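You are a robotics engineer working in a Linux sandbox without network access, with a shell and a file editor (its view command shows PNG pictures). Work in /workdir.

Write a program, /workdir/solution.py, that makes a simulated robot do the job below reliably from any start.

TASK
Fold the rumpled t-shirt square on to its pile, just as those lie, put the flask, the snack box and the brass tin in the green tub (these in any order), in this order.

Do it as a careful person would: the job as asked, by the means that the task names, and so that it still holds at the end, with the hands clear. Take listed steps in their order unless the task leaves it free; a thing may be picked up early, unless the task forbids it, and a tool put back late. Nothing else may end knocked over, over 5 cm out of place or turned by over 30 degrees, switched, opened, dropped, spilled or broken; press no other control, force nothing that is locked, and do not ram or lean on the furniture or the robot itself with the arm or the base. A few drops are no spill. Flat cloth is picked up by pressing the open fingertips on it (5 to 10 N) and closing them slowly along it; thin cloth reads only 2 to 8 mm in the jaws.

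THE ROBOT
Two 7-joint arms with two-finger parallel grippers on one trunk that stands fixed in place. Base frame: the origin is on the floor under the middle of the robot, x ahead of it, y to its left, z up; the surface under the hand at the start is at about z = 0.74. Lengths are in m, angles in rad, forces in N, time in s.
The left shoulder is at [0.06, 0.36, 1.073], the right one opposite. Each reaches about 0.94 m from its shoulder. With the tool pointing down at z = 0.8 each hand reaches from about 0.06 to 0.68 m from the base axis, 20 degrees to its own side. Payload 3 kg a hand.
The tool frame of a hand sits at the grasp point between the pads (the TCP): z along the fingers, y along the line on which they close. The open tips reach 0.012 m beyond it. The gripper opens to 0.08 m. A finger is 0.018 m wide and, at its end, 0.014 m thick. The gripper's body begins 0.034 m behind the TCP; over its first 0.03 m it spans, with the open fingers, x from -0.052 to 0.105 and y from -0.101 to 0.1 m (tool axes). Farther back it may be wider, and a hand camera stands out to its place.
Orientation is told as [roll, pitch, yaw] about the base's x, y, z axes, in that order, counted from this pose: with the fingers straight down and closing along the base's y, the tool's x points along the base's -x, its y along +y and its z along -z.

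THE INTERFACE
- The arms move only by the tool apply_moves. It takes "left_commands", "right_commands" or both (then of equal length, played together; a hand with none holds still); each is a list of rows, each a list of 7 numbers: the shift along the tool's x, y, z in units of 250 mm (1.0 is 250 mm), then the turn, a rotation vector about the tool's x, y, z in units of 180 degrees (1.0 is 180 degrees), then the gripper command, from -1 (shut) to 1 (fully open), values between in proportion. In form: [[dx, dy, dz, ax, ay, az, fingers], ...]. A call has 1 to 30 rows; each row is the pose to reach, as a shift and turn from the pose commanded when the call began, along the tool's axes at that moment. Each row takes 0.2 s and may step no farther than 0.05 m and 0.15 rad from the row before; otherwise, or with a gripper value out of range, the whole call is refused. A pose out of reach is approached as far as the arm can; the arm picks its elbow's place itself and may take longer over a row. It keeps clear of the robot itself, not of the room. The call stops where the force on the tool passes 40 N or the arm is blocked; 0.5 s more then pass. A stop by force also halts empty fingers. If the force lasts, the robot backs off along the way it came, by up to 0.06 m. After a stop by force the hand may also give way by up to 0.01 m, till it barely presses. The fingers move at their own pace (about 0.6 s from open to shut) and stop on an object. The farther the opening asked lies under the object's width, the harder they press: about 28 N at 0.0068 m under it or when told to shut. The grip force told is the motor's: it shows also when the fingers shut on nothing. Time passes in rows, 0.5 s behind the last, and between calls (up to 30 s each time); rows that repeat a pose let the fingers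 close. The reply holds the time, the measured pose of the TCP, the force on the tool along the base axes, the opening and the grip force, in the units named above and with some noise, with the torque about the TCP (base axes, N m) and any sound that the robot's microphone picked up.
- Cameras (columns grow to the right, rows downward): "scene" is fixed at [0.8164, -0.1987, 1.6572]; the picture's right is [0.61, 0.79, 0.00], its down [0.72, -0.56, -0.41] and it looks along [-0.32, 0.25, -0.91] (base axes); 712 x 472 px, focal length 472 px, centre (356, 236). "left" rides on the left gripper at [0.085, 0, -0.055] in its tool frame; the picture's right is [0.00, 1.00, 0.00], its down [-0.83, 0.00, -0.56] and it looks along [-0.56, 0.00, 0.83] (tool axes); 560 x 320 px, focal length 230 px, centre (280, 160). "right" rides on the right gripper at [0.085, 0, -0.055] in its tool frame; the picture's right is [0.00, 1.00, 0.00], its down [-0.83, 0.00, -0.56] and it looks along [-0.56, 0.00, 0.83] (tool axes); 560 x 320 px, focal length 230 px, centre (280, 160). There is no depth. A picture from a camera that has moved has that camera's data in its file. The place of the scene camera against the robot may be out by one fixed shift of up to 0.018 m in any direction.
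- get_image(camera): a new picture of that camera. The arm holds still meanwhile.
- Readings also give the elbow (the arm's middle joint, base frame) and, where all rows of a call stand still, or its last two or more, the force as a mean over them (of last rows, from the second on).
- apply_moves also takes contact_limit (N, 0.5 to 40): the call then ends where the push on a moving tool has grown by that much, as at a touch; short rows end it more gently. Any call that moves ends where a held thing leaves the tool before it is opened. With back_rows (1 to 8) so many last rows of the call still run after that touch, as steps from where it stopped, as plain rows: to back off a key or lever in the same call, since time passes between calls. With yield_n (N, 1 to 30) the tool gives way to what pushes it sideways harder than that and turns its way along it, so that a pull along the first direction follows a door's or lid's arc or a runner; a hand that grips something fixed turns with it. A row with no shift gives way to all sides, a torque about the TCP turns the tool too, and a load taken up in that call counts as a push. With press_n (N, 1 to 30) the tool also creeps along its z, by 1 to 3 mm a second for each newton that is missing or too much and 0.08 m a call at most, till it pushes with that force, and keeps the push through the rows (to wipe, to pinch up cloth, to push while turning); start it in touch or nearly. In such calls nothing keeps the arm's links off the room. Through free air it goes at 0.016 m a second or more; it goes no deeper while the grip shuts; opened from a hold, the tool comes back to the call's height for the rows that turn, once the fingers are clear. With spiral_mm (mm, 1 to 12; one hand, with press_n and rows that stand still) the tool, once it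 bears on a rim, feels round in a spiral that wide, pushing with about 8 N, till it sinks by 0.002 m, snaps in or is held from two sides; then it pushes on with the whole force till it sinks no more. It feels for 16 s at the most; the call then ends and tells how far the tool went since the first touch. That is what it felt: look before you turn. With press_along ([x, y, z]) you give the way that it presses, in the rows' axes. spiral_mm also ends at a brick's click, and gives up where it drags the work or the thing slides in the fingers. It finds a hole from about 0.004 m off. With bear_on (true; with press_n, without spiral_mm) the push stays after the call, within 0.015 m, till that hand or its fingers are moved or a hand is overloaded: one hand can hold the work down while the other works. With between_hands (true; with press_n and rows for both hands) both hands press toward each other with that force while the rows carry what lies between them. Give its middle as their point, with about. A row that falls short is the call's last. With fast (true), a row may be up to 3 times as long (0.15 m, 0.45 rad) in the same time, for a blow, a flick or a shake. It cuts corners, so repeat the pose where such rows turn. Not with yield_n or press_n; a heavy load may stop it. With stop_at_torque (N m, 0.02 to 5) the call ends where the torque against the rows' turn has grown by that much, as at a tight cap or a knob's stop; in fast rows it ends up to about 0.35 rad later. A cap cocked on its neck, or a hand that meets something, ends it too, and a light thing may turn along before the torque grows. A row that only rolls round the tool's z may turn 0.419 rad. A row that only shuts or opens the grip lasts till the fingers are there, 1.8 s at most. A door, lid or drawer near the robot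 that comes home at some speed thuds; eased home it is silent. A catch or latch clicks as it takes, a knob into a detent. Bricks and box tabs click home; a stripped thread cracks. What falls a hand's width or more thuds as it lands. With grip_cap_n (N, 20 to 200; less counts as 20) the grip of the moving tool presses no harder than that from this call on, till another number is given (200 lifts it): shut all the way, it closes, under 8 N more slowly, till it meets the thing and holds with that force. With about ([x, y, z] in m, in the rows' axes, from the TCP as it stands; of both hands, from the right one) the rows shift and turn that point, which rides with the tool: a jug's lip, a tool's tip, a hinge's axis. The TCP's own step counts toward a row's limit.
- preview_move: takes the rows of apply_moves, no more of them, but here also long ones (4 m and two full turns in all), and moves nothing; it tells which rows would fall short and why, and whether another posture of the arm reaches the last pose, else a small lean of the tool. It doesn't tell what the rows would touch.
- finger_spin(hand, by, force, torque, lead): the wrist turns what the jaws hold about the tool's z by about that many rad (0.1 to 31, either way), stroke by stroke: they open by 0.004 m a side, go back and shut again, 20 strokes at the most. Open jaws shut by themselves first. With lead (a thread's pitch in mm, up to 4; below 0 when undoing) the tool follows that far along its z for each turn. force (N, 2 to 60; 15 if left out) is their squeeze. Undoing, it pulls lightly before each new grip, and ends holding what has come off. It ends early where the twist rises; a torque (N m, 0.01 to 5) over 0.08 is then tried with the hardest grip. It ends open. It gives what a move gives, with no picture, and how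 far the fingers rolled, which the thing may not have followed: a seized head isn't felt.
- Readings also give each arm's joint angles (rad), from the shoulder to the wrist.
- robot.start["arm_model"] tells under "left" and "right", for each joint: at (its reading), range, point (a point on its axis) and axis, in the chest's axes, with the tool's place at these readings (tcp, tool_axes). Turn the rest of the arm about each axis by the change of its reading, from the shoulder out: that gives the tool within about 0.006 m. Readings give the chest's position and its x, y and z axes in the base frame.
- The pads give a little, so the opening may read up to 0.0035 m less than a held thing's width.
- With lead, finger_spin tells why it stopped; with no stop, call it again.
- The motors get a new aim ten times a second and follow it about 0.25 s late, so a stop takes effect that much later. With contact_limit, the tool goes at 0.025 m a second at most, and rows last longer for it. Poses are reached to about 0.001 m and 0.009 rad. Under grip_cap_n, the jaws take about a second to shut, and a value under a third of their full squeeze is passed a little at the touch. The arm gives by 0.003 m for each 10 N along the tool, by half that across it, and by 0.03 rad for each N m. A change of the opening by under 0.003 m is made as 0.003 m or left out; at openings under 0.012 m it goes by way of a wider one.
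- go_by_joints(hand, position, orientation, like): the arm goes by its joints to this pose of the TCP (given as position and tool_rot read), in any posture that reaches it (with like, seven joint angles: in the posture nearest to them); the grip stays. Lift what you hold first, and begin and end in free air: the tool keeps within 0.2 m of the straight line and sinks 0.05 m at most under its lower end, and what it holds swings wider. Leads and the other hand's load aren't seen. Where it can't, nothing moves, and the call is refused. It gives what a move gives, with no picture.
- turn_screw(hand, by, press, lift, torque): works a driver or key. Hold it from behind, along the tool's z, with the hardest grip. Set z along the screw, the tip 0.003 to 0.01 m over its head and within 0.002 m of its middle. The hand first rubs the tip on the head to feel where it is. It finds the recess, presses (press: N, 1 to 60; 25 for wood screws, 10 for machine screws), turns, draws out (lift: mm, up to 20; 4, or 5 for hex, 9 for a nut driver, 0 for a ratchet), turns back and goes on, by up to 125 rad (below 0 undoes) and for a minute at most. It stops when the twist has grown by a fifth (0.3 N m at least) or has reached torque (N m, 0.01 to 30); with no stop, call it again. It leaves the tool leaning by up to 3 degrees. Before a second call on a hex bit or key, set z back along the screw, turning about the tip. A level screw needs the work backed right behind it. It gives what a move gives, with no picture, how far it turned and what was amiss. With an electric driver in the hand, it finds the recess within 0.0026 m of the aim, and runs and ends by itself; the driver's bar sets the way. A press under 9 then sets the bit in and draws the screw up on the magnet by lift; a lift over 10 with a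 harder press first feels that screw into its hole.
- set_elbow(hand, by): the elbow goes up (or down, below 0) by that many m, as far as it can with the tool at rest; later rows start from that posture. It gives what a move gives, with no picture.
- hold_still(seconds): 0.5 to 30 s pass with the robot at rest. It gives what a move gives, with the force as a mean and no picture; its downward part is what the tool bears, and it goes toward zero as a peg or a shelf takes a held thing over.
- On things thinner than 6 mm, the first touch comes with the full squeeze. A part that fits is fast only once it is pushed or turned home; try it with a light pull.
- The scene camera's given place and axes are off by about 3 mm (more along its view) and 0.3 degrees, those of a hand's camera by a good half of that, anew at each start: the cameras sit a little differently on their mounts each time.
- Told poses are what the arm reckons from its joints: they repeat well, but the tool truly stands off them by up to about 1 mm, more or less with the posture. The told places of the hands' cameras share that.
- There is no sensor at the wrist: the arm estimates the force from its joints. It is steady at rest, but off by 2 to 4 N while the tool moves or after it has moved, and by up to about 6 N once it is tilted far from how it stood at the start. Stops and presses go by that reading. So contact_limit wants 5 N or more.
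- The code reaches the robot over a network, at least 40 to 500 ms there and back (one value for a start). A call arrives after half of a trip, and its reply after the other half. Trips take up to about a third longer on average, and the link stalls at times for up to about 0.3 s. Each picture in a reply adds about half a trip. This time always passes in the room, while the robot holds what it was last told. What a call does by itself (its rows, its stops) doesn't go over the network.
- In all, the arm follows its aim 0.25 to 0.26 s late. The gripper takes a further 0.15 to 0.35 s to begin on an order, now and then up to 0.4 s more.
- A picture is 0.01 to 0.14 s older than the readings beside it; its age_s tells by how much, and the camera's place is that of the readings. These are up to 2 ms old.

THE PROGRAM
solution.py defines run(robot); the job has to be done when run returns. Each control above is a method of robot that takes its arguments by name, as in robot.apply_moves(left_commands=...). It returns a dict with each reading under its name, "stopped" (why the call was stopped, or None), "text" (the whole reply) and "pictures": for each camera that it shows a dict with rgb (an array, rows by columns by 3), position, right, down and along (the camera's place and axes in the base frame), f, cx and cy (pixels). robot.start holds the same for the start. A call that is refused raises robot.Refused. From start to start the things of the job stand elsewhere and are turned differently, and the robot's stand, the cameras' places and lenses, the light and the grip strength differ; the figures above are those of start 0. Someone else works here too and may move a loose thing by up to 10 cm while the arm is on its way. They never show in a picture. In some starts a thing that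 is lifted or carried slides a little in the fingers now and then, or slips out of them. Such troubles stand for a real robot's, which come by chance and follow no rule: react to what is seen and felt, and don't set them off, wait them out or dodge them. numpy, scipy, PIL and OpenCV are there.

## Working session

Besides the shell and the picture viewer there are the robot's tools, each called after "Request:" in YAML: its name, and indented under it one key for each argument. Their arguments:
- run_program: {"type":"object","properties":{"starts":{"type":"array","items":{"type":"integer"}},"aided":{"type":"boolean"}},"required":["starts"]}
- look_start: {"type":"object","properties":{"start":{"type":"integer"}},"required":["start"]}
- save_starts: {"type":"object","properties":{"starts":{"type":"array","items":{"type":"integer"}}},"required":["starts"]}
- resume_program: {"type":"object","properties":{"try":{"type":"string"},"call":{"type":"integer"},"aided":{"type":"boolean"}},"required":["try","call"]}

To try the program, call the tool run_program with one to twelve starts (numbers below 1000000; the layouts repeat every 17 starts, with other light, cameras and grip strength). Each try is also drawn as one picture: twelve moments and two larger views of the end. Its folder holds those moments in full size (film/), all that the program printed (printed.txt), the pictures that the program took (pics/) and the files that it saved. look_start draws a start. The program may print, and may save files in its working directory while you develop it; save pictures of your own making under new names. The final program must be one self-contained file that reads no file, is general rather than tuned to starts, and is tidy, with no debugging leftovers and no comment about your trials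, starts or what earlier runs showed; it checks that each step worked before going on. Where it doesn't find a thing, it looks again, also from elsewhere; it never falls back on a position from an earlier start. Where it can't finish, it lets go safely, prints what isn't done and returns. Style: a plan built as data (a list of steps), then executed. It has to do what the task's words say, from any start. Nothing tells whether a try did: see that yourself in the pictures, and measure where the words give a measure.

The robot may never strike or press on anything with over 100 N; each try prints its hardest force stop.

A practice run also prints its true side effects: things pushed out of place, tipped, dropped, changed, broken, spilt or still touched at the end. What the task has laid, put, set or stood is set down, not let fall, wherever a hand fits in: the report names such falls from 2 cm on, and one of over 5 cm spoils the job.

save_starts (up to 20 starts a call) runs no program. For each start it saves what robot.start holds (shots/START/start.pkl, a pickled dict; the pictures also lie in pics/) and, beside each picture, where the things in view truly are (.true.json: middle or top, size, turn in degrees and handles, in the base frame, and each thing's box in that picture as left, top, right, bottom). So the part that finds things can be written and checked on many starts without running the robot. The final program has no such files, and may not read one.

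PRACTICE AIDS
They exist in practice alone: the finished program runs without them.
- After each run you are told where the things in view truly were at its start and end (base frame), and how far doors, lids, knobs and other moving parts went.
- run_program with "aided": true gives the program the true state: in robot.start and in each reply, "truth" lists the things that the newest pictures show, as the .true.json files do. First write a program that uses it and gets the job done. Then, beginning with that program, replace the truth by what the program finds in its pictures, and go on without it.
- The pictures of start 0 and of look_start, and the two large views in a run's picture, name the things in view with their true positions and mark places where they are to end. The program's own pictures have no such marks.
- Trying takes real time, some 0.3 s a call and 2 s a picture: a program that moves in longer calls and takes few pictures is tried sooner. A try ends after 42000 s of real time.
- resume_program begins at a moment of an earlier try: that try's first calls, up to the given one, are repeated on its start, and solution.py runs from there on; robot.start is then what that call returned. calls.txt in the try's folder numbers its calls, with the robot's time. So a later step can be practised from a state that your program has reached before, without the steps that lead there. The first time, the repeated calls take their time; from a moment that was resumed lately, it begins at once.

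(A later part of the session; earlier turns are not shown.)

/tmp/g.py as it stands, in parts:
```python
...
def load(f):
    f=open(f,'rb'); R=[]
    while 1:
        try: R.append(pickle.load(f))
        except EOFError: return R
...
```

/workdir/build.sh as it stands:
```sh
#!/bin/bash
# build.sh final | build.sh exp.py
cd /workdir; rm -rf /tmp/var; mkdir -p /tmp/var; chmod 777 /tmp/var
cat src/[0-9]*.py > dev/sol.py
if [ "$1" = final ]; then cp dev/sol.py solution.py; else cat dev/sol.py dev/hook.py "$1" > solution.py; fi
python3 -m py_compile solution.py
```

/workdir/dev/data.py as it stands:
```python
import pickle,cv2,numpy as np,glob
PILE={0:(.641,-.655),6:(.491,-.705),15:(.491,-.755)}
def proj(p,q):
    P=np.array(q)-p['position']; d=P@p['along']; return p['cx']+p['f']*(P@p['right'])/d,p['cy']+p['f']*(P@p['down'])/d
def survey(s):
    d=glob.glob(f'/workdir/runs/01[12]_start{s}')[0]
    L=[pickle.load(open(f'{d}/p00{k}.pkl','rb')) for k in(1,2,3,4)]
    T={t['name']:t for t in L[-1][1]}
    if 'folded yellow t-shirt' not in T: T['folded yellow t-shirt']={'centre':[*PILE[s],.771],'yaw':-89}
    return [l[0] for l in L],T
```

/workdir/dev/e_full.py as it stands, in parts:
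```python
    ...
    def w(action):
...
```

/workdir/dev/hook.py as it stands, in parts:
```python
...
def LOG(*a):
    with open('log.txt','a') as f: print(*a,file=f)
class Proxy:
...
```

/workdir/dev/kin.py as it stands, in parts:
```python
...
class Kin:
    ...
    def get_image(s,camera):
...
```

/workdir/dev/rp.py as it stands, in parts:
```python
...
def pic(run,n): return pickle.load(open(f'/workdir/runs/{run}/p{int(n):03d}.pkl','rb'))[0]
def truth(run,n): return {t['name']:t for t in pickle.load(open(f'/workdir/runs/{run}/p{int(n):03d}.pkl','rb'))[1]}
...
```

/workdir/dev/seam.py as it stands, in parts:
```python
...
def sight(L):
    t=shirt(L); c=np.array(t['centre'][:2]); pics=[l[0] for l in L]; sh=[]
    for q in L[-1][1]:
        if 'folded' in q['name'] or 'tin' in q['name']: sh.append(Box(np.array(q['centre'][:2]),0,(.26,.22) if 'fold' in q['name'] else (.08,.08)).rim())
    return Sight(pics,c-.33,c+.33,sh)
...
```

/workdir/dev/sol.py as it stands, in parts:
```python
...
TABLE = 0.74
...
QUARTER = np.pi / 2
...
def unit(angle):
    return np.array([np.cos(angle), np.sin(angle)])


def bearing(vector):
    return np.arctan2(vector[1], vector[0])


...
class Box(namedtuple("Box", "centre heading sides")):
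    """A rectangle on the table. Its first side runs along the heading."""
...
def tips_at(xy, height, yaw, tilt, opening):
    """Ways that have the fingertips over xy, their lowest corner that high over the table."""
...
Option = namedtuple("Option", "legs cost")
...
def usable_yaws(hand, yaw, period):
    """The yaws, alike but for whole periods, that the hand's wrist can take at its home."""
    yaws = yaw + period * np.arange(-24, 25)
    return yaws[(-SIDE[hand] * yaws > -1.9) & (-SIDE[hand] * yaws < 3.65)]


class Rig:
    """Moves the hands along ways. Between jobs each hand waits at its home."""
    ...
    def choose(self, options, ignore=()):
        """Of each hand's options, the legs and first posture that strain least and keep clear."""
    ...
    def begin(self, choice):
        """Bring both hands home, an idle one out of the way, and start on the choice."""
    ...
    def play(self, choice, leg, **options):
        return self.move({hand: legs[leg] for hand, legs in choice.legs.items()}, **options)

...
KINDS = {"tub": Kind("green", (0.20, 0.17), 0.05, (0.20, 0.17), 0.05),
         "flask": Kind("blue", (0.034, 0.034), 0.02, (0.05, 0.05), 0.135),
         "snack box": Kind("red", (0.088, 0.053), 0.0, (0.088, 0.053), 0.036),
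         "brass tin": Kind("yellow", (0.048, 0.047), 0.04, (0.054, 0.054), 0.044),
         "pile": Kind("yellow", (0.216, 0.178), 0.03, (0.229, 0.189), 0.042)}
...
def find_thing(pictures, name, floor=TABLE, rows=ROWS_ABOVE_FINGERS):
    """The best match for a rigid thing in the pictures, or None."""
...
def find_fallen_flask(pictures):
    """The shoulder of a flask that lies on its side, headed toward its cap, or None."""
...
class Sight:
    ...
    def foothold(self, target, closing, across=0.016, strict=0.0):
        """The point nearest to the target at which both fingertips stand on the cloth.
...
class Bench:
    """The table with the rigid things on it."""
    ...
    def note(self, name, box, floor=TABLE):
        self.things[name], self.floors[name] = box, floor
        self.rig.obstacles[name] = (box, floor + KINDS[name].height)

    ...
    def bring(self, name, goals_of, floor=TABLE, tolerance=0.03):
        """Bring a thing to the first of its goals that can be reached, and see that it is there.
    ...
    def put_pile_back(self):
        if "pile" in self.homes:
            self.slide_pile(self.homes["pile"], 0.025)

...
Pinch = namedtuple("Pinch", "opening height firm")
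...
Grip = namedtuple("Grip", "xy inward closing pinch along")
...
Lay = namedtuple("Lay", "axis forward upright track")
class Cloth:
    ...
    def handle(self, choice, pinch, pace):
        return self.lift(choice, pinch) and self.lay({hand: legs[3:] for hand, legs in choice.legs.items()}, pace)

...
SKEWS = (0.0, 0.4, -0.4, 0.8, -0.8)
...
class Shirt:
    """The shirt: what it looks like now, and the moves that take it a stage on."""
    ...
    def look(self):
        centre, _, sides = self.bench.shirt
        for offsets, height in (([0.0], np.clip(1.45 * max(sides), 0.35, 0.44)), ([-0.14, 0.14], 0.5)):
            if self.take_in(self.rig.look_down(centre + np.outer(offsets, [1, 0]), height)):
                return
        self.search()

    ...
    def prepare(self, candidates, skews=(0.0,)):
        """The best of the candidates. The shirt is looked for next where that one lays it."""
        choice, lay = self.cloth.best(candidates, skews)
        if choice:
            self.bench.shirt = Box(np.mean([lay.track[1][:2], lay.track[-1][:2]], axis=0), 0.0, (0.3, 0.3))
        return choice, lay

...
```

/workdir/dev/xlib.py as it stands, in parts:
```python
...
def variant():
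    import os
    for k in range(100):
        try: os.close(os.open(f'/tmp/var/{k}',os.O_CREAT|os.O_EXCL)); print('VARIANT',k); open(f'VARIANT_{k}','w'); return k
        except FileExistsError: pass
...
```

```bash
cd /workdir; cat src/6_plan.py; cat dev/hook.py dev/e_full.py dev/e_push.py dev/e_end.py dev/rp.py
```

```text
# ---------------------------------------------------------------------------------------------
# The plan.
# ---------------------------------------------------------------------------------------------

# needs: the step that has to have worked before this one is tried
# remedy: what is done after a failure, before the step is tried anew
Step = namedtuple("Step", "title actions needs remedy", defaults=("look over the table", ()))
ROUNDS = 3


def make_plan(bench, shirt):
    return [
        Step("look over the table", [bench.survey, shirt.find], needs=None),
        Step("make room", [bench.clear_room]),
        Step("fold the shirt on to the pile",
             [shirt.spread_and_double, bench.fetch_pile, shirt.fold_onto_pile, shirt.check_fold],
             needs="make room", remedy=[shirt.take_off_pile, bench.put_pile_back]),
        Step("put the pile back", [bench.put_pile_back]),
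        Step("put the tub back", [bench.put_tub_back]),
        Step("put the snack box in the tub", [partial(bench.put_in_tub, "snack box")]),
        Step("put the brass tin in the tub", [partial(bench.put_in_tub, "brass tin")]),
        Step("put the flask in the tub", [partial(bench.put_in_tub, "flask")]),
        Step("take the hands away", [bench.rig.go_home], needs=None),
    ]


def carry_out(step, failures):
    """Do a step, after its remedy anew if it fails. Tells what went wrong in the end, or None."""
    trouble = None
    for _ in range(ROUNDS if step.remedy else 1):
        try:
            for action in [*step.remedy, *step.actions] if trouble else step.actions:
                action()
            return None
        except failures as failure:
            trouble = failure
    return trouble


def run(robot):
    rig = Rig(robot)
    bench = Bench(rig)
    done = {None}
    for step in make_plan(bench, Shirt(rig, bench)):
        if step.needs in done:
            trouble = carry_out(step, (Trouble, robot.Refused))
        else:
            trouble = f"'{step.needs}' has to come first"
        if trouble:
            print(f"Not done: {step.title} ({trouble})")
        else:
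            done.add(step.title)


# ======================= development only =======================
import pickle as _pickle, time as _time, os as _os
def LOG(*a):
    with open('log.txt','a') as f: print(*a,file=f)
class Proxy:
    def __init__(s,robot):
        s.r=robot; s.start=robot.start; s.Refused=robot.Refused; s.n=0; s.calls=0; s.t0=_time.time(); s.truth={t['name']:t for t in robot.start.get('truth') or []}
    def __getattr__(s,name):
        def call(**kw):
            import sys
            fr=sys._getframe(1); names=[]
            while fr and len(names)<4:
                n=fr.f_code.co_name
                if n not in('move','play','picture','run','<dictcomp>','<listcomp>','<module>'): names.append(n)
                fr=fr.f_back
            s.calls+=1
            try: r=getattr(s.r,name)(**kw)
            except s.Refused as e: LOG(s.calls,'REFUSED',name,names,e); s.calls-=1; raise
            for t in r.get('truth') or []: s.truth[t['name']]=t
            if name=='get_image':
                s.n+=1; c=kw['camera']; _pickle.dump((r['pictures'][c],list(s.truth.values())),open(f'p{s.n:03d}.pkl','wb')); LOG(s.calls,f'PIC p{s.n:03d}',c,'<'.join(names[:3])); return r
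            ex=[l[:90] for l in r['text'].split('\n') if not l.startswith(('left_','right_','chest','time:','stops so far')) and 'joints allow' not in l and l.strip()]
            hs=[h for h in HANDS if h+'_commands' in kw or kw.get('hand')==h]
            LOG(s.calls,f"t={r['time']:.1f}/{_time.time()-s.t0:.0f}",'<'.join(names[:2]),'J' if name=='go_by_joints' else len(kw.get('left_commands') or kw.get('right_commands') or []),*[f"|{h[0]} {' '.join('%.3f'%v for v in r[h+'_position'])} F{' '.join('%.0f'%v for v in r[h+'_wrist_force'][:2])} {r[h+'_wrist_force'][2]:.1f} w{r[h+'_width']*1000:.1f} g{r[h+'_finger_force']:.0f}" for h in hs],*(['!!',ex] if ex or r['stopped'] else []))
            _pickle.dump({k:v for k,v in r.items() if k not in('pictures','text')},open('readings.pk','ab'))
            return r
        return call
def variant():
    for k in range(100):
        try: _os.close(_os.open(f'/tmp/var/{k}',_os.O_CREAT|_os.O_EXCL)); LOG('VARIANT',k); open(f'VARIANT_{k}','w'); return k
        except FileExistsError: pass
_begin=Rig.begin
def _logged_begin(self,choice):
    LOG('  choice %.1f'%choice.cost,{h:np.round(l[0][0][3:6],2).tolist() for h,l in choice.legs.items()}); _begin(self,choice)
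Rig.begin=_logged_begin
def face_down(robot):
    t=robot.truth['yellow t-shirt']; c=np.array(t['own_corners'])[:,:2]; d=(c[0]+c[1]-c[2]-c[3]); v=c[3]-c.mean(0); return d[0]*v[1]-d[1]*v[0]>0
def tlog(robot,tag):
    t=robot.truth.get('yellow t-shirt'); LOG('##',tag,t and ' '.join('(%.3f %.3f %.3f)'%tuple(q) for q in t['own_corners']+[t['neck']]),t and t['top_z'])
LIMIT=140*60
def _wrap(cls,name,fmt):
    f=getattr(cls,name)
    def g(*a,**k):
        r=f(*a,**k); LOG('  #',name,fmt(r,a)); return r
    setattr(cls,name,g)
_wrap(Sight,'fit',lambda r,a:('FLAT' if a[1] is FLAT else 'DBL',r[0].neck.round(3).tolist(),round(wrap(r[0].heading),2),round(r[1],3),'area %.3f'%a[0].area))
_wrap(Sight,'hem',lambda r,a:None if r is None else r.round(3).tolist())
for _n in('spread_by_hem','spread_by_sleeves','double'): _wrap(Shirt,_n,lambda r,a:r)
_wrap(Cloth,'pinch',lambda r,a:r); _wrap(Cloth,'catch',lambda r,a:r); _wrap(Cloth,'lay',lambda r,a:r)
_wrap(Bench,'see',lambda r,a:(a[1],r.centre.round(3).tolist(),round(r.heading,2)))
_fc=find_collar
def find_collar(*a,**k):
    r=_fc(*a,**k); LOG('  # collar %.3f'%r[0],np.round(r[1],3).tolist()); return r
_lt=hanging_sleeve
def hanging_sleeve(*a):
    r=_lt(*a); LOG('  # lowest',None if r[0] is None else r[0].round(3).tolist(),r[1]); return r
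_look=Shirt.look
def _l(s):
    if _time.time()-s.rig.robot.t0>LIMIT and s.bench.things['pile'].centre[1]<-.3: raise Trouble('time limit')
    _look(s); tlog(s.rig.robot,'look down=%s'%(face_down(s.rig.robot) if s.rig.robot.truth else '?'))
Shirt.look=_l
_pinch=Cloth.pinch
def _p(s,choice,pinch):
    if 0:
        try:
            W={h:np.vstack(l[1:]) for h,l in choice.legs.items()}
            r=s.rig.robot.r.preview_move(**{h+'_commands':s.rig.commands(h,w[-30:]) for h,w in W.items()}); s.rig.robot.calls+=1
            LOG('  # preview',' '.join(l for l in r['text'].split('\n') if not l.startswith(('left_','right_','chest','time:')))[:400])
        except s.rig.robot.Refused as e: LOG('  # preview refused',e)
    return _pinch(s,choice,pinch)
Cloth.pinch=_p
_wrap(Sight,'cuffs',lambda r,a:[q.round(3).tolist() for q,_ in r])
_mp=make_plan
def make_plan(bench,shirt):
    def w(action):
        name=getattr(action,'__name__',None) or action.args[0]
        def f():
            LOG('## STEP',name)
            if name=='take_off_pile' and _time.time()-bench.rig.robot.t0>LIMIT-45*60: LOG('## no time for retry'); raise Trouble('time limit')
            try: action()
            except Trouble as e: LOG('## TROUBLE',e); raise
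            except bench.rig.robot.Refused: raise
            except Exception:
                import traceback; LOG('## CRASH',traceback.format_exc()); raise Trouble('crash')
            finally:
                if name in('check_fold','put_pile_back'): LOG('## T',bench.rig.robot.truth.get('yellow t-shirt'),bench.things.get('pile'))
        return f
    return [s._replace(actions=[w(a) for a in s.actions],remedy=[w(a) for a in s.remedy]) for s in _mp(bench,shirt)]
_run=run
def run(robot): _run(Proxy(robot))
def run(robot):
    v=variant(); robot=Proxy(robot); rig=Rig(robot); bench=Bench(rig)
    def pl():
        rig.picture('right'); return [(t['centre'][:2],t['yaw']) for t in rig.robot.r.get_image(camera='right')['truth'] if 'folded' in t['name']]
    bench.note('pile',Box(np.array([.49,-.56]),0,KINDS['pile'].sides)); rig.wall=.95
    for lean,h,step in [[(0.02,.005,.016),(.25,.004,.016)],[(.25,.008,.03),(.02,.012,.03)],[(.5,.002,.008),(.12,.006,.016)]][v]:
      for d in (-1,1):
        pile=bench.see('pile'); n=np.array([0,d]); st=pile.centre-n*(.0945+.009)
        xy=np.array([st-.025*n,st-.025*n]+[st+k*.05*n for k in range(5)]+[st+.175*n]*2); hs=np.array([.08]+[h]*7+[.08])
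        yaw=-QUARTER*d if 0 else QUARTER*d
        ways=tips_at(xy[:, :]*[1,1]-[0,0],hs,yaw,lean*n,WIDE_OPEN)
        if d==1 and pile.centre[1]>-.6: pass
        ch=rig.choose({'right':[Option([w[None] for w in ways],0)]},('pile',)); ch=ch._replace(cost=0); LOG('## PUSH',lean,h,step,d); rig.begin(ch)
        for k in range(1,9): rig.play(ch,k,step=step if k<7 else .045)
        bench.note('pile',pile._replace(centre=pile.centre+.2*n)); bench.see('pile'); LOG('## at',pl())
    rig.go_home()
def run(robot):
    robot=Proxy(robot); rig=Rig(robot); bench=Bench(rig); sh=Shirt(rig,bench)
    try:
        bench.survey(); sh.take_in(bench.overview); bench.clear_room()
        sh.look(); flat,cr=sh.sight.fit(); tlog(robot,'look %.3f %.3f area %.3f'%(flat.match,cr.match,sh.sight.area))
        LOG('## OP sides',flat.values); cw=sh.fold_sides(flat); sh.look(); tlog(robot,str(sh.sight.extent()))
        neck=sh.sight.extent().centre+.2*unit(cw); rig.look_down([sh.sight.extent().centre],.3)
        bench.slide_pile(PILE_STAND,.035); sh.look()
        LOG('## OP pile'); sh.fold_onto_pile(sh.sight.extent(),neck); rig.look_down([bench.things['pile'].centre],.36); tlog(robot,'on pile')
        bench.shirt=None; bench.note('pile',bench.things['pile'],TABLE+.012); bench.slide_pile(bench.homes['pile'].centre,.015,True); rig.look_down([bench.things['pile'].centre],.36); tlog(robot,'home')
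    except Trouble as e: LOG('## TROUBLE',e)
    rig.go_home()
"""rebuild the program's state from a run's log, up to the first line that matches"""
import re,pickle,sys,numpy as np
sys.path.insert(0,'/workdir/dev')
import sol
from sol import *
def explain(rig,c,ignore=()):
    paths={}
    for h,l in c.legs.items():
        w=np.vstack(l); paths[h]=np.concatenate([rig.raised(h,w[0])[::-1],w,rig.raised(h,w[-1])])
    d=subdivided(paths,.06,.3); tr={}; print('  cost %.1f'%c.cost)
    for h in HANDS:
        arm=rig.arms[h]
        if h not in d: tr[h]=arm.balls(arm.posture(rig.waiting(h,c.postures[h])[None],0))[0]; continue
        q=c.postures[h][None]; rows=[]; T=[]
        for k,w in enumerate(d[h]):
            ob=[v for n,v in rig.obstacles.items() if n not in ignore]
            cost,t=arm.rehearse(q,w[None,None],ob,rig.wall); free=arm.rehearse(q,w[None,None],[],9)[0]; q0=q; q,m=arm.follow(q,w[None]); T.append(t[0,0]); rows.append((cost[0],k,w,q[0],m[0],np.abs(q-q0).max(),cost[0]-free[0]))
        tr[h]=np.array(T); c0,k,w,q,m,j,o=max(rows,key=lambda r:r[0]); mg=np.minimum(q-arm.low,arm.high-q)
        print('   ',h,'%.1f at %d/%d'%(c0,k,len(rows)),w.round(2),'miss %.0f margin j%d %.2f elbow %.2f jump %.2f obst %.1f'%(m*1000,mg.argmin()+1,mg.min(),q[3],j,o),'pinch',c.legs[h][1][-1][:6].round(2))
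    g=length(tr['left'][:,:,None]-tr['right'][:,None])-BALL_RADII-BALL_RADII[:,None]; k=np.unravel_index(g.argmin(),g.shape); print('    gap %.3f'%g.min(),[int(v) for v in k],[d[h][k[0]].round(2).tolist() for h in d])
class Fake:
    class Refused(Exception): pass
    def __init__(s,start): s.start=start
def pic(run,n): return pickle.load(open(f'/workdir/runs/{run}/p{int(n):03d}.pkl','rb'))[0]
def truth(run,n): return {t['name']:t for t in pickle.load(open(f'/workdir/runs/{run}/p{int(n):03d}.pkl','rb'))[1]}
def readings(run):
    out=[]
    with open(f'/workdir/runs/{run}/readings.pk','rb') as f:
        while 1:
            try: out.append(pickle.load(f))
            except EOFError: return out
def state(run,until,nth=0):
    n=int(run.split('start')[1]); st=pickle.load(open(f'/workdir/shots/{n%17}/start.pkl','rb'))
    st['chest position']=readings(run)[0]['chest position']
    rig=Rig(Fake(st)); bench=Bench(rig); sh=Shirt(rig,bench)
    for h in HANDS: rig.aim[h]=way(HOME[h][:2],HOME[h][2])
    P=[pic(run,k) for k in range(1,9)]; bench.low,bench.high=find_table(P); rig.wall=bench.high[0]+.02; bench.overview=P
    for name in KINDS:
        b=find_thing(P,name)
        if b is not None: bench.note(name,b); bench.homes[name]=b
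    bench.homes['pile']=bench.homes['pile']._replace(heading=wrap(bench.homes['pile'].heading,np.pi))
    cur=[]; looks=[]; collar=None
    for l in open(f'/workdir/runs/{run}/log.txt'):
        if re.search(until,l):
            if nth==0: break
            nth-=1
        m=re.search(r"# see \('([a-z ]+)', (\[.*\]), np.float64\((.*)\)\)",l)
        if m: bench.note(m[1],Box(np.array(eval(m[2])),float(m[3]),KINDS[m[1]].sides))
        m=re.search(r'PIC p(\d+) \w+ (\S+)',l)
        if m and ('<look<' in m[2] or 'search' in m[2]): cur.append(int(m[1]))
        if l.startswith('## look'): looks=cur; cur=[]
        m=re.search(r'# collar \S+ (\[.*\])',l)
        if m: collar=np.array(eval(m[1]))
    if looks: sh.take_in([pic(run,k) for k in looks])
    sh.look=lambda:None; sh.face_up=lambda lie,z=0:lie._replace(neck=collar)
    return rig,bench,sh
```

```bash
cd /workdir; ./build.sh final; cat > dev/t_fall.py <<'E'
import sys,glob,pickle,time
sys.path.insert(0,'/workdir/dev')
from rp import *
for n in range(112,124):
    try: p=pic('024_start152',n)
    except Exception as e: print(n,'none'); continue
    t=[v for k,v in truth('024_start152',n).items() if 'flask' in k]
    print(n,find_fallen_flask([p]),find_thing([p],'flask'),[(np.round(x['centre'],3).tolist(),x.get('yaw')) for x in t])
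fp=0;N=0
for run in sorted(glob.glob('/workdir/runs/024*')):
    for f in sorted(glob.glob(run+'/p*.pkl')):
        p,T=pickle.load(open(f,'rb'))
        r=find_fallen_flask([p]); N+=1
        if r:
            t=[x for x in T if 'flask' in x['name']]
            print(f[-22:],r.centre.round(3),round(r.heading,2),[(np.round(x['centre'],3).tolist()) for x in t])
print(N)
E
python3 dev/t_fall.py
```

```text
112 None None [([0.46, 0.425, 0.807], -146.0)]
113 None Box(centre=array([0.46329243, 0.42412319]), heading=np.float64(0.33161255787892263), sides=(0.05, 0.05)) [([0.46, 0.425, 0.807], -146.0)]
114 None Box(centre=array([0.53460615, 0.23049688]), heading=np.float64(0.0), sides=(0.05, 0.05)) [([0.533, 0.229, 0.807], -142.0)]
115 None None [([0.533, 0.229, 0.807], -142.0)]
116 None Box(centre=array([0.53420913, 0.22653301]), heading=np.float64(-1.0384709049366263), sides=(0.05, 0.05)) [([0.533, 0.229, 0.807], -142.0)]
117 Box(centre=array([0.77823687, 0.03690369]), heading=np.float64(0.2617993877991494), sides=(0.05, 0.05)) None [([0.738, 0.028, 0.765], -74.0)]
118 None None [([0.738, 0.028, 0.765], -74.0)]
119 Box(centre=array([0.77804357, 0.03746908]), heading=np.float64(0.2617993877991494), sides=(0.05, 0.05)) None [([0.738, 0.028, 0.765], -74.0)]
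120 Box(centre=array([0.77558005, 0.03554727]), heading=np.float64(0.2617993877991494), sides=(0.05, 0.05)) None [([0.738, 0.028, 0.765], -74.0)]
121 None None [([0.738, 0.028, 0.765], -74.0)]
122 None None [([0.738, 0.028, 0.765], -74.0)]
123 None None [([0.738, 0.028, 0.765], -74.0)]
/024_start152/p117.pkl [0.778 0.037] 0.26 [[0.738, 0.028, 0.765]]
/024_start152/p119.pkl [0.778 0.037] 0.26 [[0.738, 0.028, 0.765]]
/024_start152/p120.pkl [0.776 0.036] 0.26 [[0.738, 0.028, 0.765]]
/024_start152/p127.pkl [0.779 0.037] 0.26 [[0.738, 0.028, 0.765]]
/024_start152/p128.pkl [0.778 0.037] 0.26 [[0.738, 0.028, 0.765]]
885
```

```bash
cd /workdir; cat dev/both.sh dev/k_things.py dev/kin.py dev/k_all.py
```

```text
#!/bin/bash
cd /workdir; cat src/[0-9]*.py > dev/sol.py; cd dev; export OMP_NUM_THREADS=1 OPENBLAS_NUM_THREADS=1
(timeout 570 python3 -u $1 0 1 2 3 4 5 6 7 8 > /tmp/a.txt 2>&1 & timeout 570 python3 -u $1 9 10 11 12 13 14 15 16 > /tmp/b.txt 2>&1; wait); cat /tmp/a.txt /tmp/b.txt | cut -c1-${2:-330}
from kin import *
import kin,io,contextlib
for n in map(int,sys.argv[1:]):
    r=Kin(n); t=time.time(); rig=Rig(r); bench=Bench(rig); sh=Shirt(rig,bench); home=dict(r.th); o=io.StringIO()
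    with contextlib.redirect_stdout(o):
      try:
        bench.survey(); sh.take_in(bench.overview); bench.clear_room(); print('PARKED',{k[-3:]:b.centre.round(2).tolist() for k,b in r.th.items() if k!='pile'})
        r.cloth=[]; bench.shirt=None
        bench.slide_pile(PILE_STAND,.025); bench.slide_pile(bench.homes['pile'].centre,.015); bench.put_tub_back()
        for k in('snack box','brass tin','flask'): bench.put_in_tub(k)
      except Trouble as e: print('TROUBLE',e)
    print(n,' '.join(o.getvalue().replace('bring','').replace('clear_room','p').replace('put_tub_back','p').split()),'t=%.0f cpu %.0f'%(r.t,time.time()-t))
"""kinematic stand-in for the robot, to catch errors offline"""
import pickle,numpy as np,sys,cv2,time
sys.path.insert(0,'/workdir/dev')
import sol
from sol import *
from data import survey
RGB={'tub':(30,110,40),'flask':(30,60,170),'snack box':(190,60,40),'brass tin':(190,140,30),'pile':(190,140,20)}
class Kin:
    class Refused(Exception): pass
    def __init__(s,n):
        s.start=pickle.load(open(f'/workdir/shots/{n}/start.pkl','rb')); s.t=0
        T=survey(n)[1]; c=lambda k:np.array(T[k]['centre'][:2]); h=lambda k:np.radians(T[k]['yaw'])+QUARTER
        s.th={k:Box(c(m),h(m),KINDS[k].patch) for k,m in {'tub':'green tub','flask':'flask','snack box':'snack box','brass tin':'brass tin','pile':'folded yellow t-shirt'}.items()}
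        p=s.th['pile'].centre; s.low=np.array([p[0]-.245,p[1]+1.055-1.4]); s.high=s.low+[.72,1.4]
        hc=c('yellow t-shirt'); s.cloth=[hc+np.array([[.1,.07],[0,.11],[-.1,.06],[-.16,-.02],[-.08,-.05],[.03,-.11],[.1,-.08]])]
        s.arms={k:Arm(s.start['arm_model'][k],np.array(s.start['chest position'])) for k in HANDS}
        s.q={k:np.array(s.start[k+'_joint angles']) for k in HANDS}; s.w={k:.08 for k in HANDS}; s.held={k:None for k in HANDS}; s.script=[]
        s.pose={k:(np.array(s.start[k+'_position']),Rotation.from_euler('xyz',s.start[k+'_tool_rot']).as_matrix()@FINGERS_DOWN) for k in HANDS}
    def reply(s):
        r={'stopped':None,'text':'','time':s.t}
        for k in HANDS:
            p,R=s.pose[k]; r[k+'_position']=list(p); r[k+'_tool_rot']=list(Rotation.from_matrix(R@FINGERS_DOWN).as_euler('xyz')); r[k+'_width']=s.w[k]; r[k+'_joint angles']=list(s.q[k]); r[k+'_wrist_force']=[0,0,max(0,.757-p[2])*3300]
        return r
    def apply_moves(s,**kw):
        for k in HANDS:
            rows=kw.get(k+'_commands')
            if not rows: continue
            p0,R0=s.pose[k]; assert len(rows)<=30
            for r in np.array(rows):
                p=p0+R0@r[:3]*.25; R=R0@Rotation.from_rotvec(r[3:6]*np.pi).as_matrix(); pp,PR=s.pose[k]
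                assert length(p-pp)<=.05 and Rotation.from_matrix(PR.T@R).magnitude()<=.15,(length(p-pp),Rotation.from_matrix(PR.T@R).magnitude())
                s.pose[k]=(p,R); q,miss=s.arms[k].follow(s.q[k][None],way_of(p,R,np.zeros(7))[None],3); s.q[k]=q[0]
                if miss[0]>.004: print('  MISS',k,p.round(3),miss.round(3))
                w=(r[6]+1)*.04; h=s.held[k]
                if h in s.th:
                    a=wrap(bearing(R[:2,1])-bearing(PR[:2,1])); b=s.th[h]; s.th[h]=Box(p[:2]+spun(b.centre-pp[:2],a),b.heading+a,b.sides)
                if w<.001 and not h:
                    s.held[k]='cloth'; s.w[k]=.006
                    for n in SMALL_THINGS+('tub',):
                        if (abs(s.th[n].gap(p[:2]))<.012 if n=='tub' else length(s.th[n].centre-p[:2])<.012): s.held[k]=n; s.w[k]=GRASPS[n].width; break
                elif w>.001:
                    s.w[k]=w; s.held[k]=None
                    if h=='cloth' and 'cloth' not in s.held.values() and s.script: s.cloth=s.script.pop(0)
                b=s.th['pile']
                tip=(p+.012*R[:,2])[:2]
                if w>.07 and p[2]<.775 and b.gap(tip)<.0095:
                    hd=b.heading+wrap(bearing(R[:2,1])-b.heading,QUARTER); b=b._replace(heading=hd); n=unit(bearing(R[:2,1])+QUARTER); n*=np.sign(n@(b.centre-tip))
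                    s.th['pile']=b._replace(centre=b.centre+n*max(0,.016-b.gap(tip)))
        s.t+=.5+.2*len(kw.get('left_commands') or kw.get('right_commands')); return s.reply()
    def go_by_joints(s,hand,position,orientation,like):
        s.q[hand]=np.array(like); s.pose[hand]=(np.array(position),Rotation.from_euler('xyz',orientation).as_matrix()@FINGERS_DOWN); s.t+=5; return s.reply()
    def get_image(s,camera):
        p,R=s.pose[camera]; pic=dict(position=p+R@CAMERA_ON_TOOL,right=R@[0,1,0],down=R@[-.8285,0,-.56],along=R@[-.56,0,.8285],f=230,cx=280,cy=160)
        im=np.full((320,560,3),(120,110,100),np.uint8)
        def poly(xy,z,col,z2=None):
            P=np.stack(in_picture(pic,xy,z),1)
            if z2: P=cv2.convexHull(np.vstack([P,np.stack(in_picture(pic,xy,z2),1)]).astype(np.float32))[:,0]
            if np.abs(P).max()<5000: cv2.fillPoly(im,[np.int32(P*16)],col,shift=4)
        v,u=np.indices((320,560)); xy=on_plane(pic,np.c_[u.ravel(),v.ravel()],TABLE); im[((xy>s.low)&(xy<s.high)).all(1).reshape(320,560)]=(80,110,135)
        for c in s.cloth:
            if len(c)>2: poly(c,TABLE+.003,(190,140,20))
        for n in('pile','tub')+SMALL_THINGS[::-1]:
            K=KINDS[n]; b=s.th[n]; xy=b.rim() if n not in('flask','brass tin') else b.centre+unit(np.arange(16)*np.pi/8).T*K.patch[0]/2
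            poly(xy,TABLE+K.height,RGB[n],TABLE+K.height-K.coloured)
        pic['rgb']=im; return {'pictures':{camera:pic}}
SHAPE=both_halves([[0,0],[.048,-.01],[.13,.028],[.25,.085],[.197,.175],[.157,.16],[.156,.41]])
def flat(neck,h): return [Lie(np.array(neck),h).place(SHAPE)]
def doubled(neck,h): L=Lie(np.array(neck),h); return [L.place(np.minimum(SHAPE,[9,CREASE])),L.place(DOUBLED)]
sol.hanging_sleeve=lambda p,top: (top-[.03*np.sin(top[0]*999),-.03,.44],0)
sol.find_collar=lambda p,lie,z,search=0:(.04+.001*np.cos(lie.heading+np.pi),lie.neck)
_b=Rig.enter
def b(self,c):
    import inspect; n=[f.function for f in inspect.stack()[1:7] if f.function not in('begin','lift','handle','hh','spread_by')]
    if n[0]!='look_down' or c.cost>3: print('   ',n[0],'%.1f'%c.cost,{h[0]:l[1][-1][:6].round(2).tolist() for h,l in c.legs.items()} if VERB and n[0]!='look_down' else '')
    _b(self,c)
Rig.enter=b; VERB=False
def explain(rig,c):
    paths={}
    for h,l in c.legs.items():
        w=np.vstack(l); paths[h]=np.concatenate([rig.raised(h,w[0])[::-1],w,rig.raised(h,w[-1])])
    d=subdivided(paths,.06,.3); tr={}; print('  cost %.1f'%c.cost)
    for h in HANDS:
        arm=rig.arms[h]
        if h not in d: tr[h]=arm.balls(arm.posture(rig.waiting(h,c.postures[h])[None],0))[0]; continue
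        q=c.postures[h][None]; rows=[]; T=[]
        for k,w in enumerate(d[h]):
            cost,t=arm.rehearse(q,w[None,None],list(rig.obstacles.values()),rig.wall); q0=q; q,m=arm.follow(q,w[None]); T.append(t[0,0]); rows.append((cost[0],k,w,q[0],m[0],np.abs(q-q0).max()))
        tr[h]=np.array(T); c0,k,w,q,m,j=max(rows,key=lambda r:r[0]); mg=np.minimum(q-arm.low,arm.high-q)
        print('   ',h,'%.1f at %d/%d'%(c0,k,len(rows)),w[:6].round(2),'miss %.0f margin j%d %.2f elbow %.2f jump %.2f'%(m*1000,mg.argmin()+1,mg.min(),q[3],j),'pinch',c.legs[h][1][-1][:6].round(2))
    g=length(tr['left'][:,:,None]-tr['right'][:,None])-BALL_RADII-BALL_RADII[:,None]; print('    gap %.3f'%g.min(),np.unravel_index(g.argmin(),g.shape))
_pl=Cloth.plan
def pl(s,*a):
    c=_pl(s,*a)
    if VERB and c.cost>VERB: explain(s.rig,c)
    return c
Cloth.plan=pl
_h=Cloth.handle
def hh(s,c,*a):
    print('[%s]'%','.join('%.2f/%.2f'%tuple(c.legs[h][3][-1][:2]) for h in c.legs))
    return _h(s,c,*a)
Cloth.handle=hh
from kin import *
import kin,io,contextlib
for n in map(int,sys.argv[1:]):
    r=Kin(n); t=time.time(); rig=Rig(r); bench=Bench(rig); sh=Shirt(rig,bench); o=io.StringIO()
    with contextlib.redirect_stdout(o):
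      try:
        bench.survey(); sh.find(); bench.clear_room(); o.truncate(0); o.seek(0); near=bench.low[0]; t0=r.t
        sh.look(); sh.hang_and_spread(); e=max(.41,near+.045)-.02
        def see(c): r.cloth=c; bench.shirt=Box(np.vstack(c).mean(0),0,(.4,.4)); sh.look()
        see([np.array([[e,.22],[e+.28,.1],[e+.17,-.1],[e+.22,-.22],[e,-.24]])]); print(sh.spread_by_hem(np.array([[e,.22],[e+.28,.1]])))
        see([np.array([[e,.14],[e+.32,.14],[e+.32,-.17],[e,-.17]])]); print(sh.spread_by_hem(np.array([[e+.32,.14],[e+.32,-.17]])))
        H=[[HALF_WIDTH, LENGTH], [-HALF_WIDTH, LENGTH]]
        for neck,h in(([e+.41,-.02],np.pi),([max(.76,near+.42)-.39,-.02],0)):
            see(flat(neck,h)); L=sh.sight.fit(FLAT)[0]; print('| flip',sh.spread_by_hem(L.place(H),True)); see(flat(neck,h)); print(sh.double(L))
        bench.shirt=Box(np.array([.58,.12]),0,(.5,.22)); r.cloth=[]; bench.fetch_pile(); p=bench.things['pile']
        print(p.centre.round(2),round(p.heading,2))
        for sg in(1,):
            bench.note('pile',p); see(doubled([max(.56,near+.2),PILE_STAND.centre[1]+.165],sg*QUARTER)); print('|')
            try: sh.fold_onto_pile()
            except Trouble as e: print('TROUBLE')
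        r.cloth=[]; print('| off'); sh.take_off_pile()
        r.cloth=[]; bench.shirt=None; bench.note('pile',p,TABLE+.001); bench.put_pile_back(); print((bench.things['pile'].centre-bench.homes['pile'].centre).round(3))
      except Trouble as e: print('TROUBLE',e)
    print(n,'near %.2f'%near,' '.join(o.getvalue().replace('spread_by_','').replace('fold_onto_','').replace('True','').replace('hang_and_spread','hang').replace('slide_pile','P').split()),'t=%.0f cpu %.0f'%(r.t-t0,time.time()-t))
```

```bash
cd /workdir; cat > dev/e_steer.py <<'E'
exec(open('/workdir/dev/e_full.py').read()) if 0 else None
def run(robot):
    v=variant(); robot=Proxy(robot); rig=Rig(robot); bench=Bench(rig); sh=Shirt(rig,bench)
    def pl():
        LOG('## at',[(np.round(t['centre'][:2],3).tolist(),t['yaw']) for t in rig.robot.r.get_image(camera='right')['truth'] if 'folded' in t['name']],bench.things['pile'])
    def heap():
        sh.look(); xy=sh.sight.foothold(sh.sight.points.mean(axis=0),QUARTER); x=max(0.5,bench.low[0]+0.16)
        lay=Lay(QUARTER,np.pi,0.9,[(x+0.04,0.2,0.3,0),(x+0.04,0.2,0.2,0),(x,0.2,0.05,1)])
        for pinch in (Pinch(.056,.03,.002),Pinch(.056,.015,.002)):
            choice,_=sh.prepare([(0.0,[Grip(xy,QUARTER,QUARTER,pinch,-0.001)],lay)],SKEWS)
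            if choice and sh.cloth.handle(choice,pinch,0.045): break
        bench.shirt=Box(np.array([x+.04,.22]),0,(.3,.3))
    def back():
        bench.note('pile',bench.things['pile'],TABLE+.003); bench.put_pile_back()
    def topple():
        at=np.array([max(.56,bench.low[0]+.22),-.2]); bench.bring('flask',lambda:[Box(at,0.,KINDS['flask'].sides)])
        d=unit([0,-1.2,2.8,1.0,-2.2,.4][v%6]); xy=np.array([at-.07*d,at-.07*d,at+.03*d,at+.03*d]); hs=np.array([.22,.115,.115,.22])
        ch=rig.choose({'right':[Option([w[None] for w in tips_at(xy,hs,yaw,(0,0),0.0)],0) for yaw in usable_yaws('right',bearing(d),np.pi)]},('flask',)); rig.begin(ch._replace(cost=0))
        for k in (1,2,3): rig.play(ch,k,step=.03)
    for a in (bench.survey,sh.find,bench.clear_room,heap,bench.fetch_pile,pl,back,pl,topple,partial(bench.put_in_tub,'snack box'),partial(bench.put_in_tub,'flask'),rig.go_home):
        LOG('## STEP',getattr(a,'__name__',None) or a.args[0])
        try: a()
        except Trouble as e: LOG('## TROUBLE',e)
        except Exception:
            import traceback; LOG('## CRASH',traceback.format_exc())
E
sed -i 1d dev/e_steer.py; (head -7 dev/e_full.py | grep -v "^_wrap(Sight"; cat dev/e_steer.py) > dev/e_s2.py; echo "_wrap(Bench,'see',lambda r,a:(a[1],r.centre.round(3).tolist(),round(r.heading,2)))" >> dev/e_s2.py; head -12 dev/e_s2.py; ./build.sh dev/e_s2.py
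```

```text
LIMIT=140*60
def _wrap(cls,name,fmt):
    f=getattr(cls,name)
    def g(*a,**k):
        r=f(*a,**k); LOG('  #',name,fmt(r,a)); return r
    setattr(cls,name,g)
def run(robot):
    v=variant(); robot=Proxy(robot); rig=Rig(robot); bench=Bench(rig); sh=Shirt(rig,bench)
    def pl():
        LOG('## at',[(np.round(t['centre'][:2],3).tolist(),t['yaw']) for t in rig.robot.r.get_image(camera='right')['truth'] if 'folded' in t['name']],bench.things['pile'])
    def heap():
        sh.look(); xy=sh.sight.foothold(sh.sight.points.mean(axis=0),QUARTER); x=max(0.5,bench.low[0]+0.16)
```

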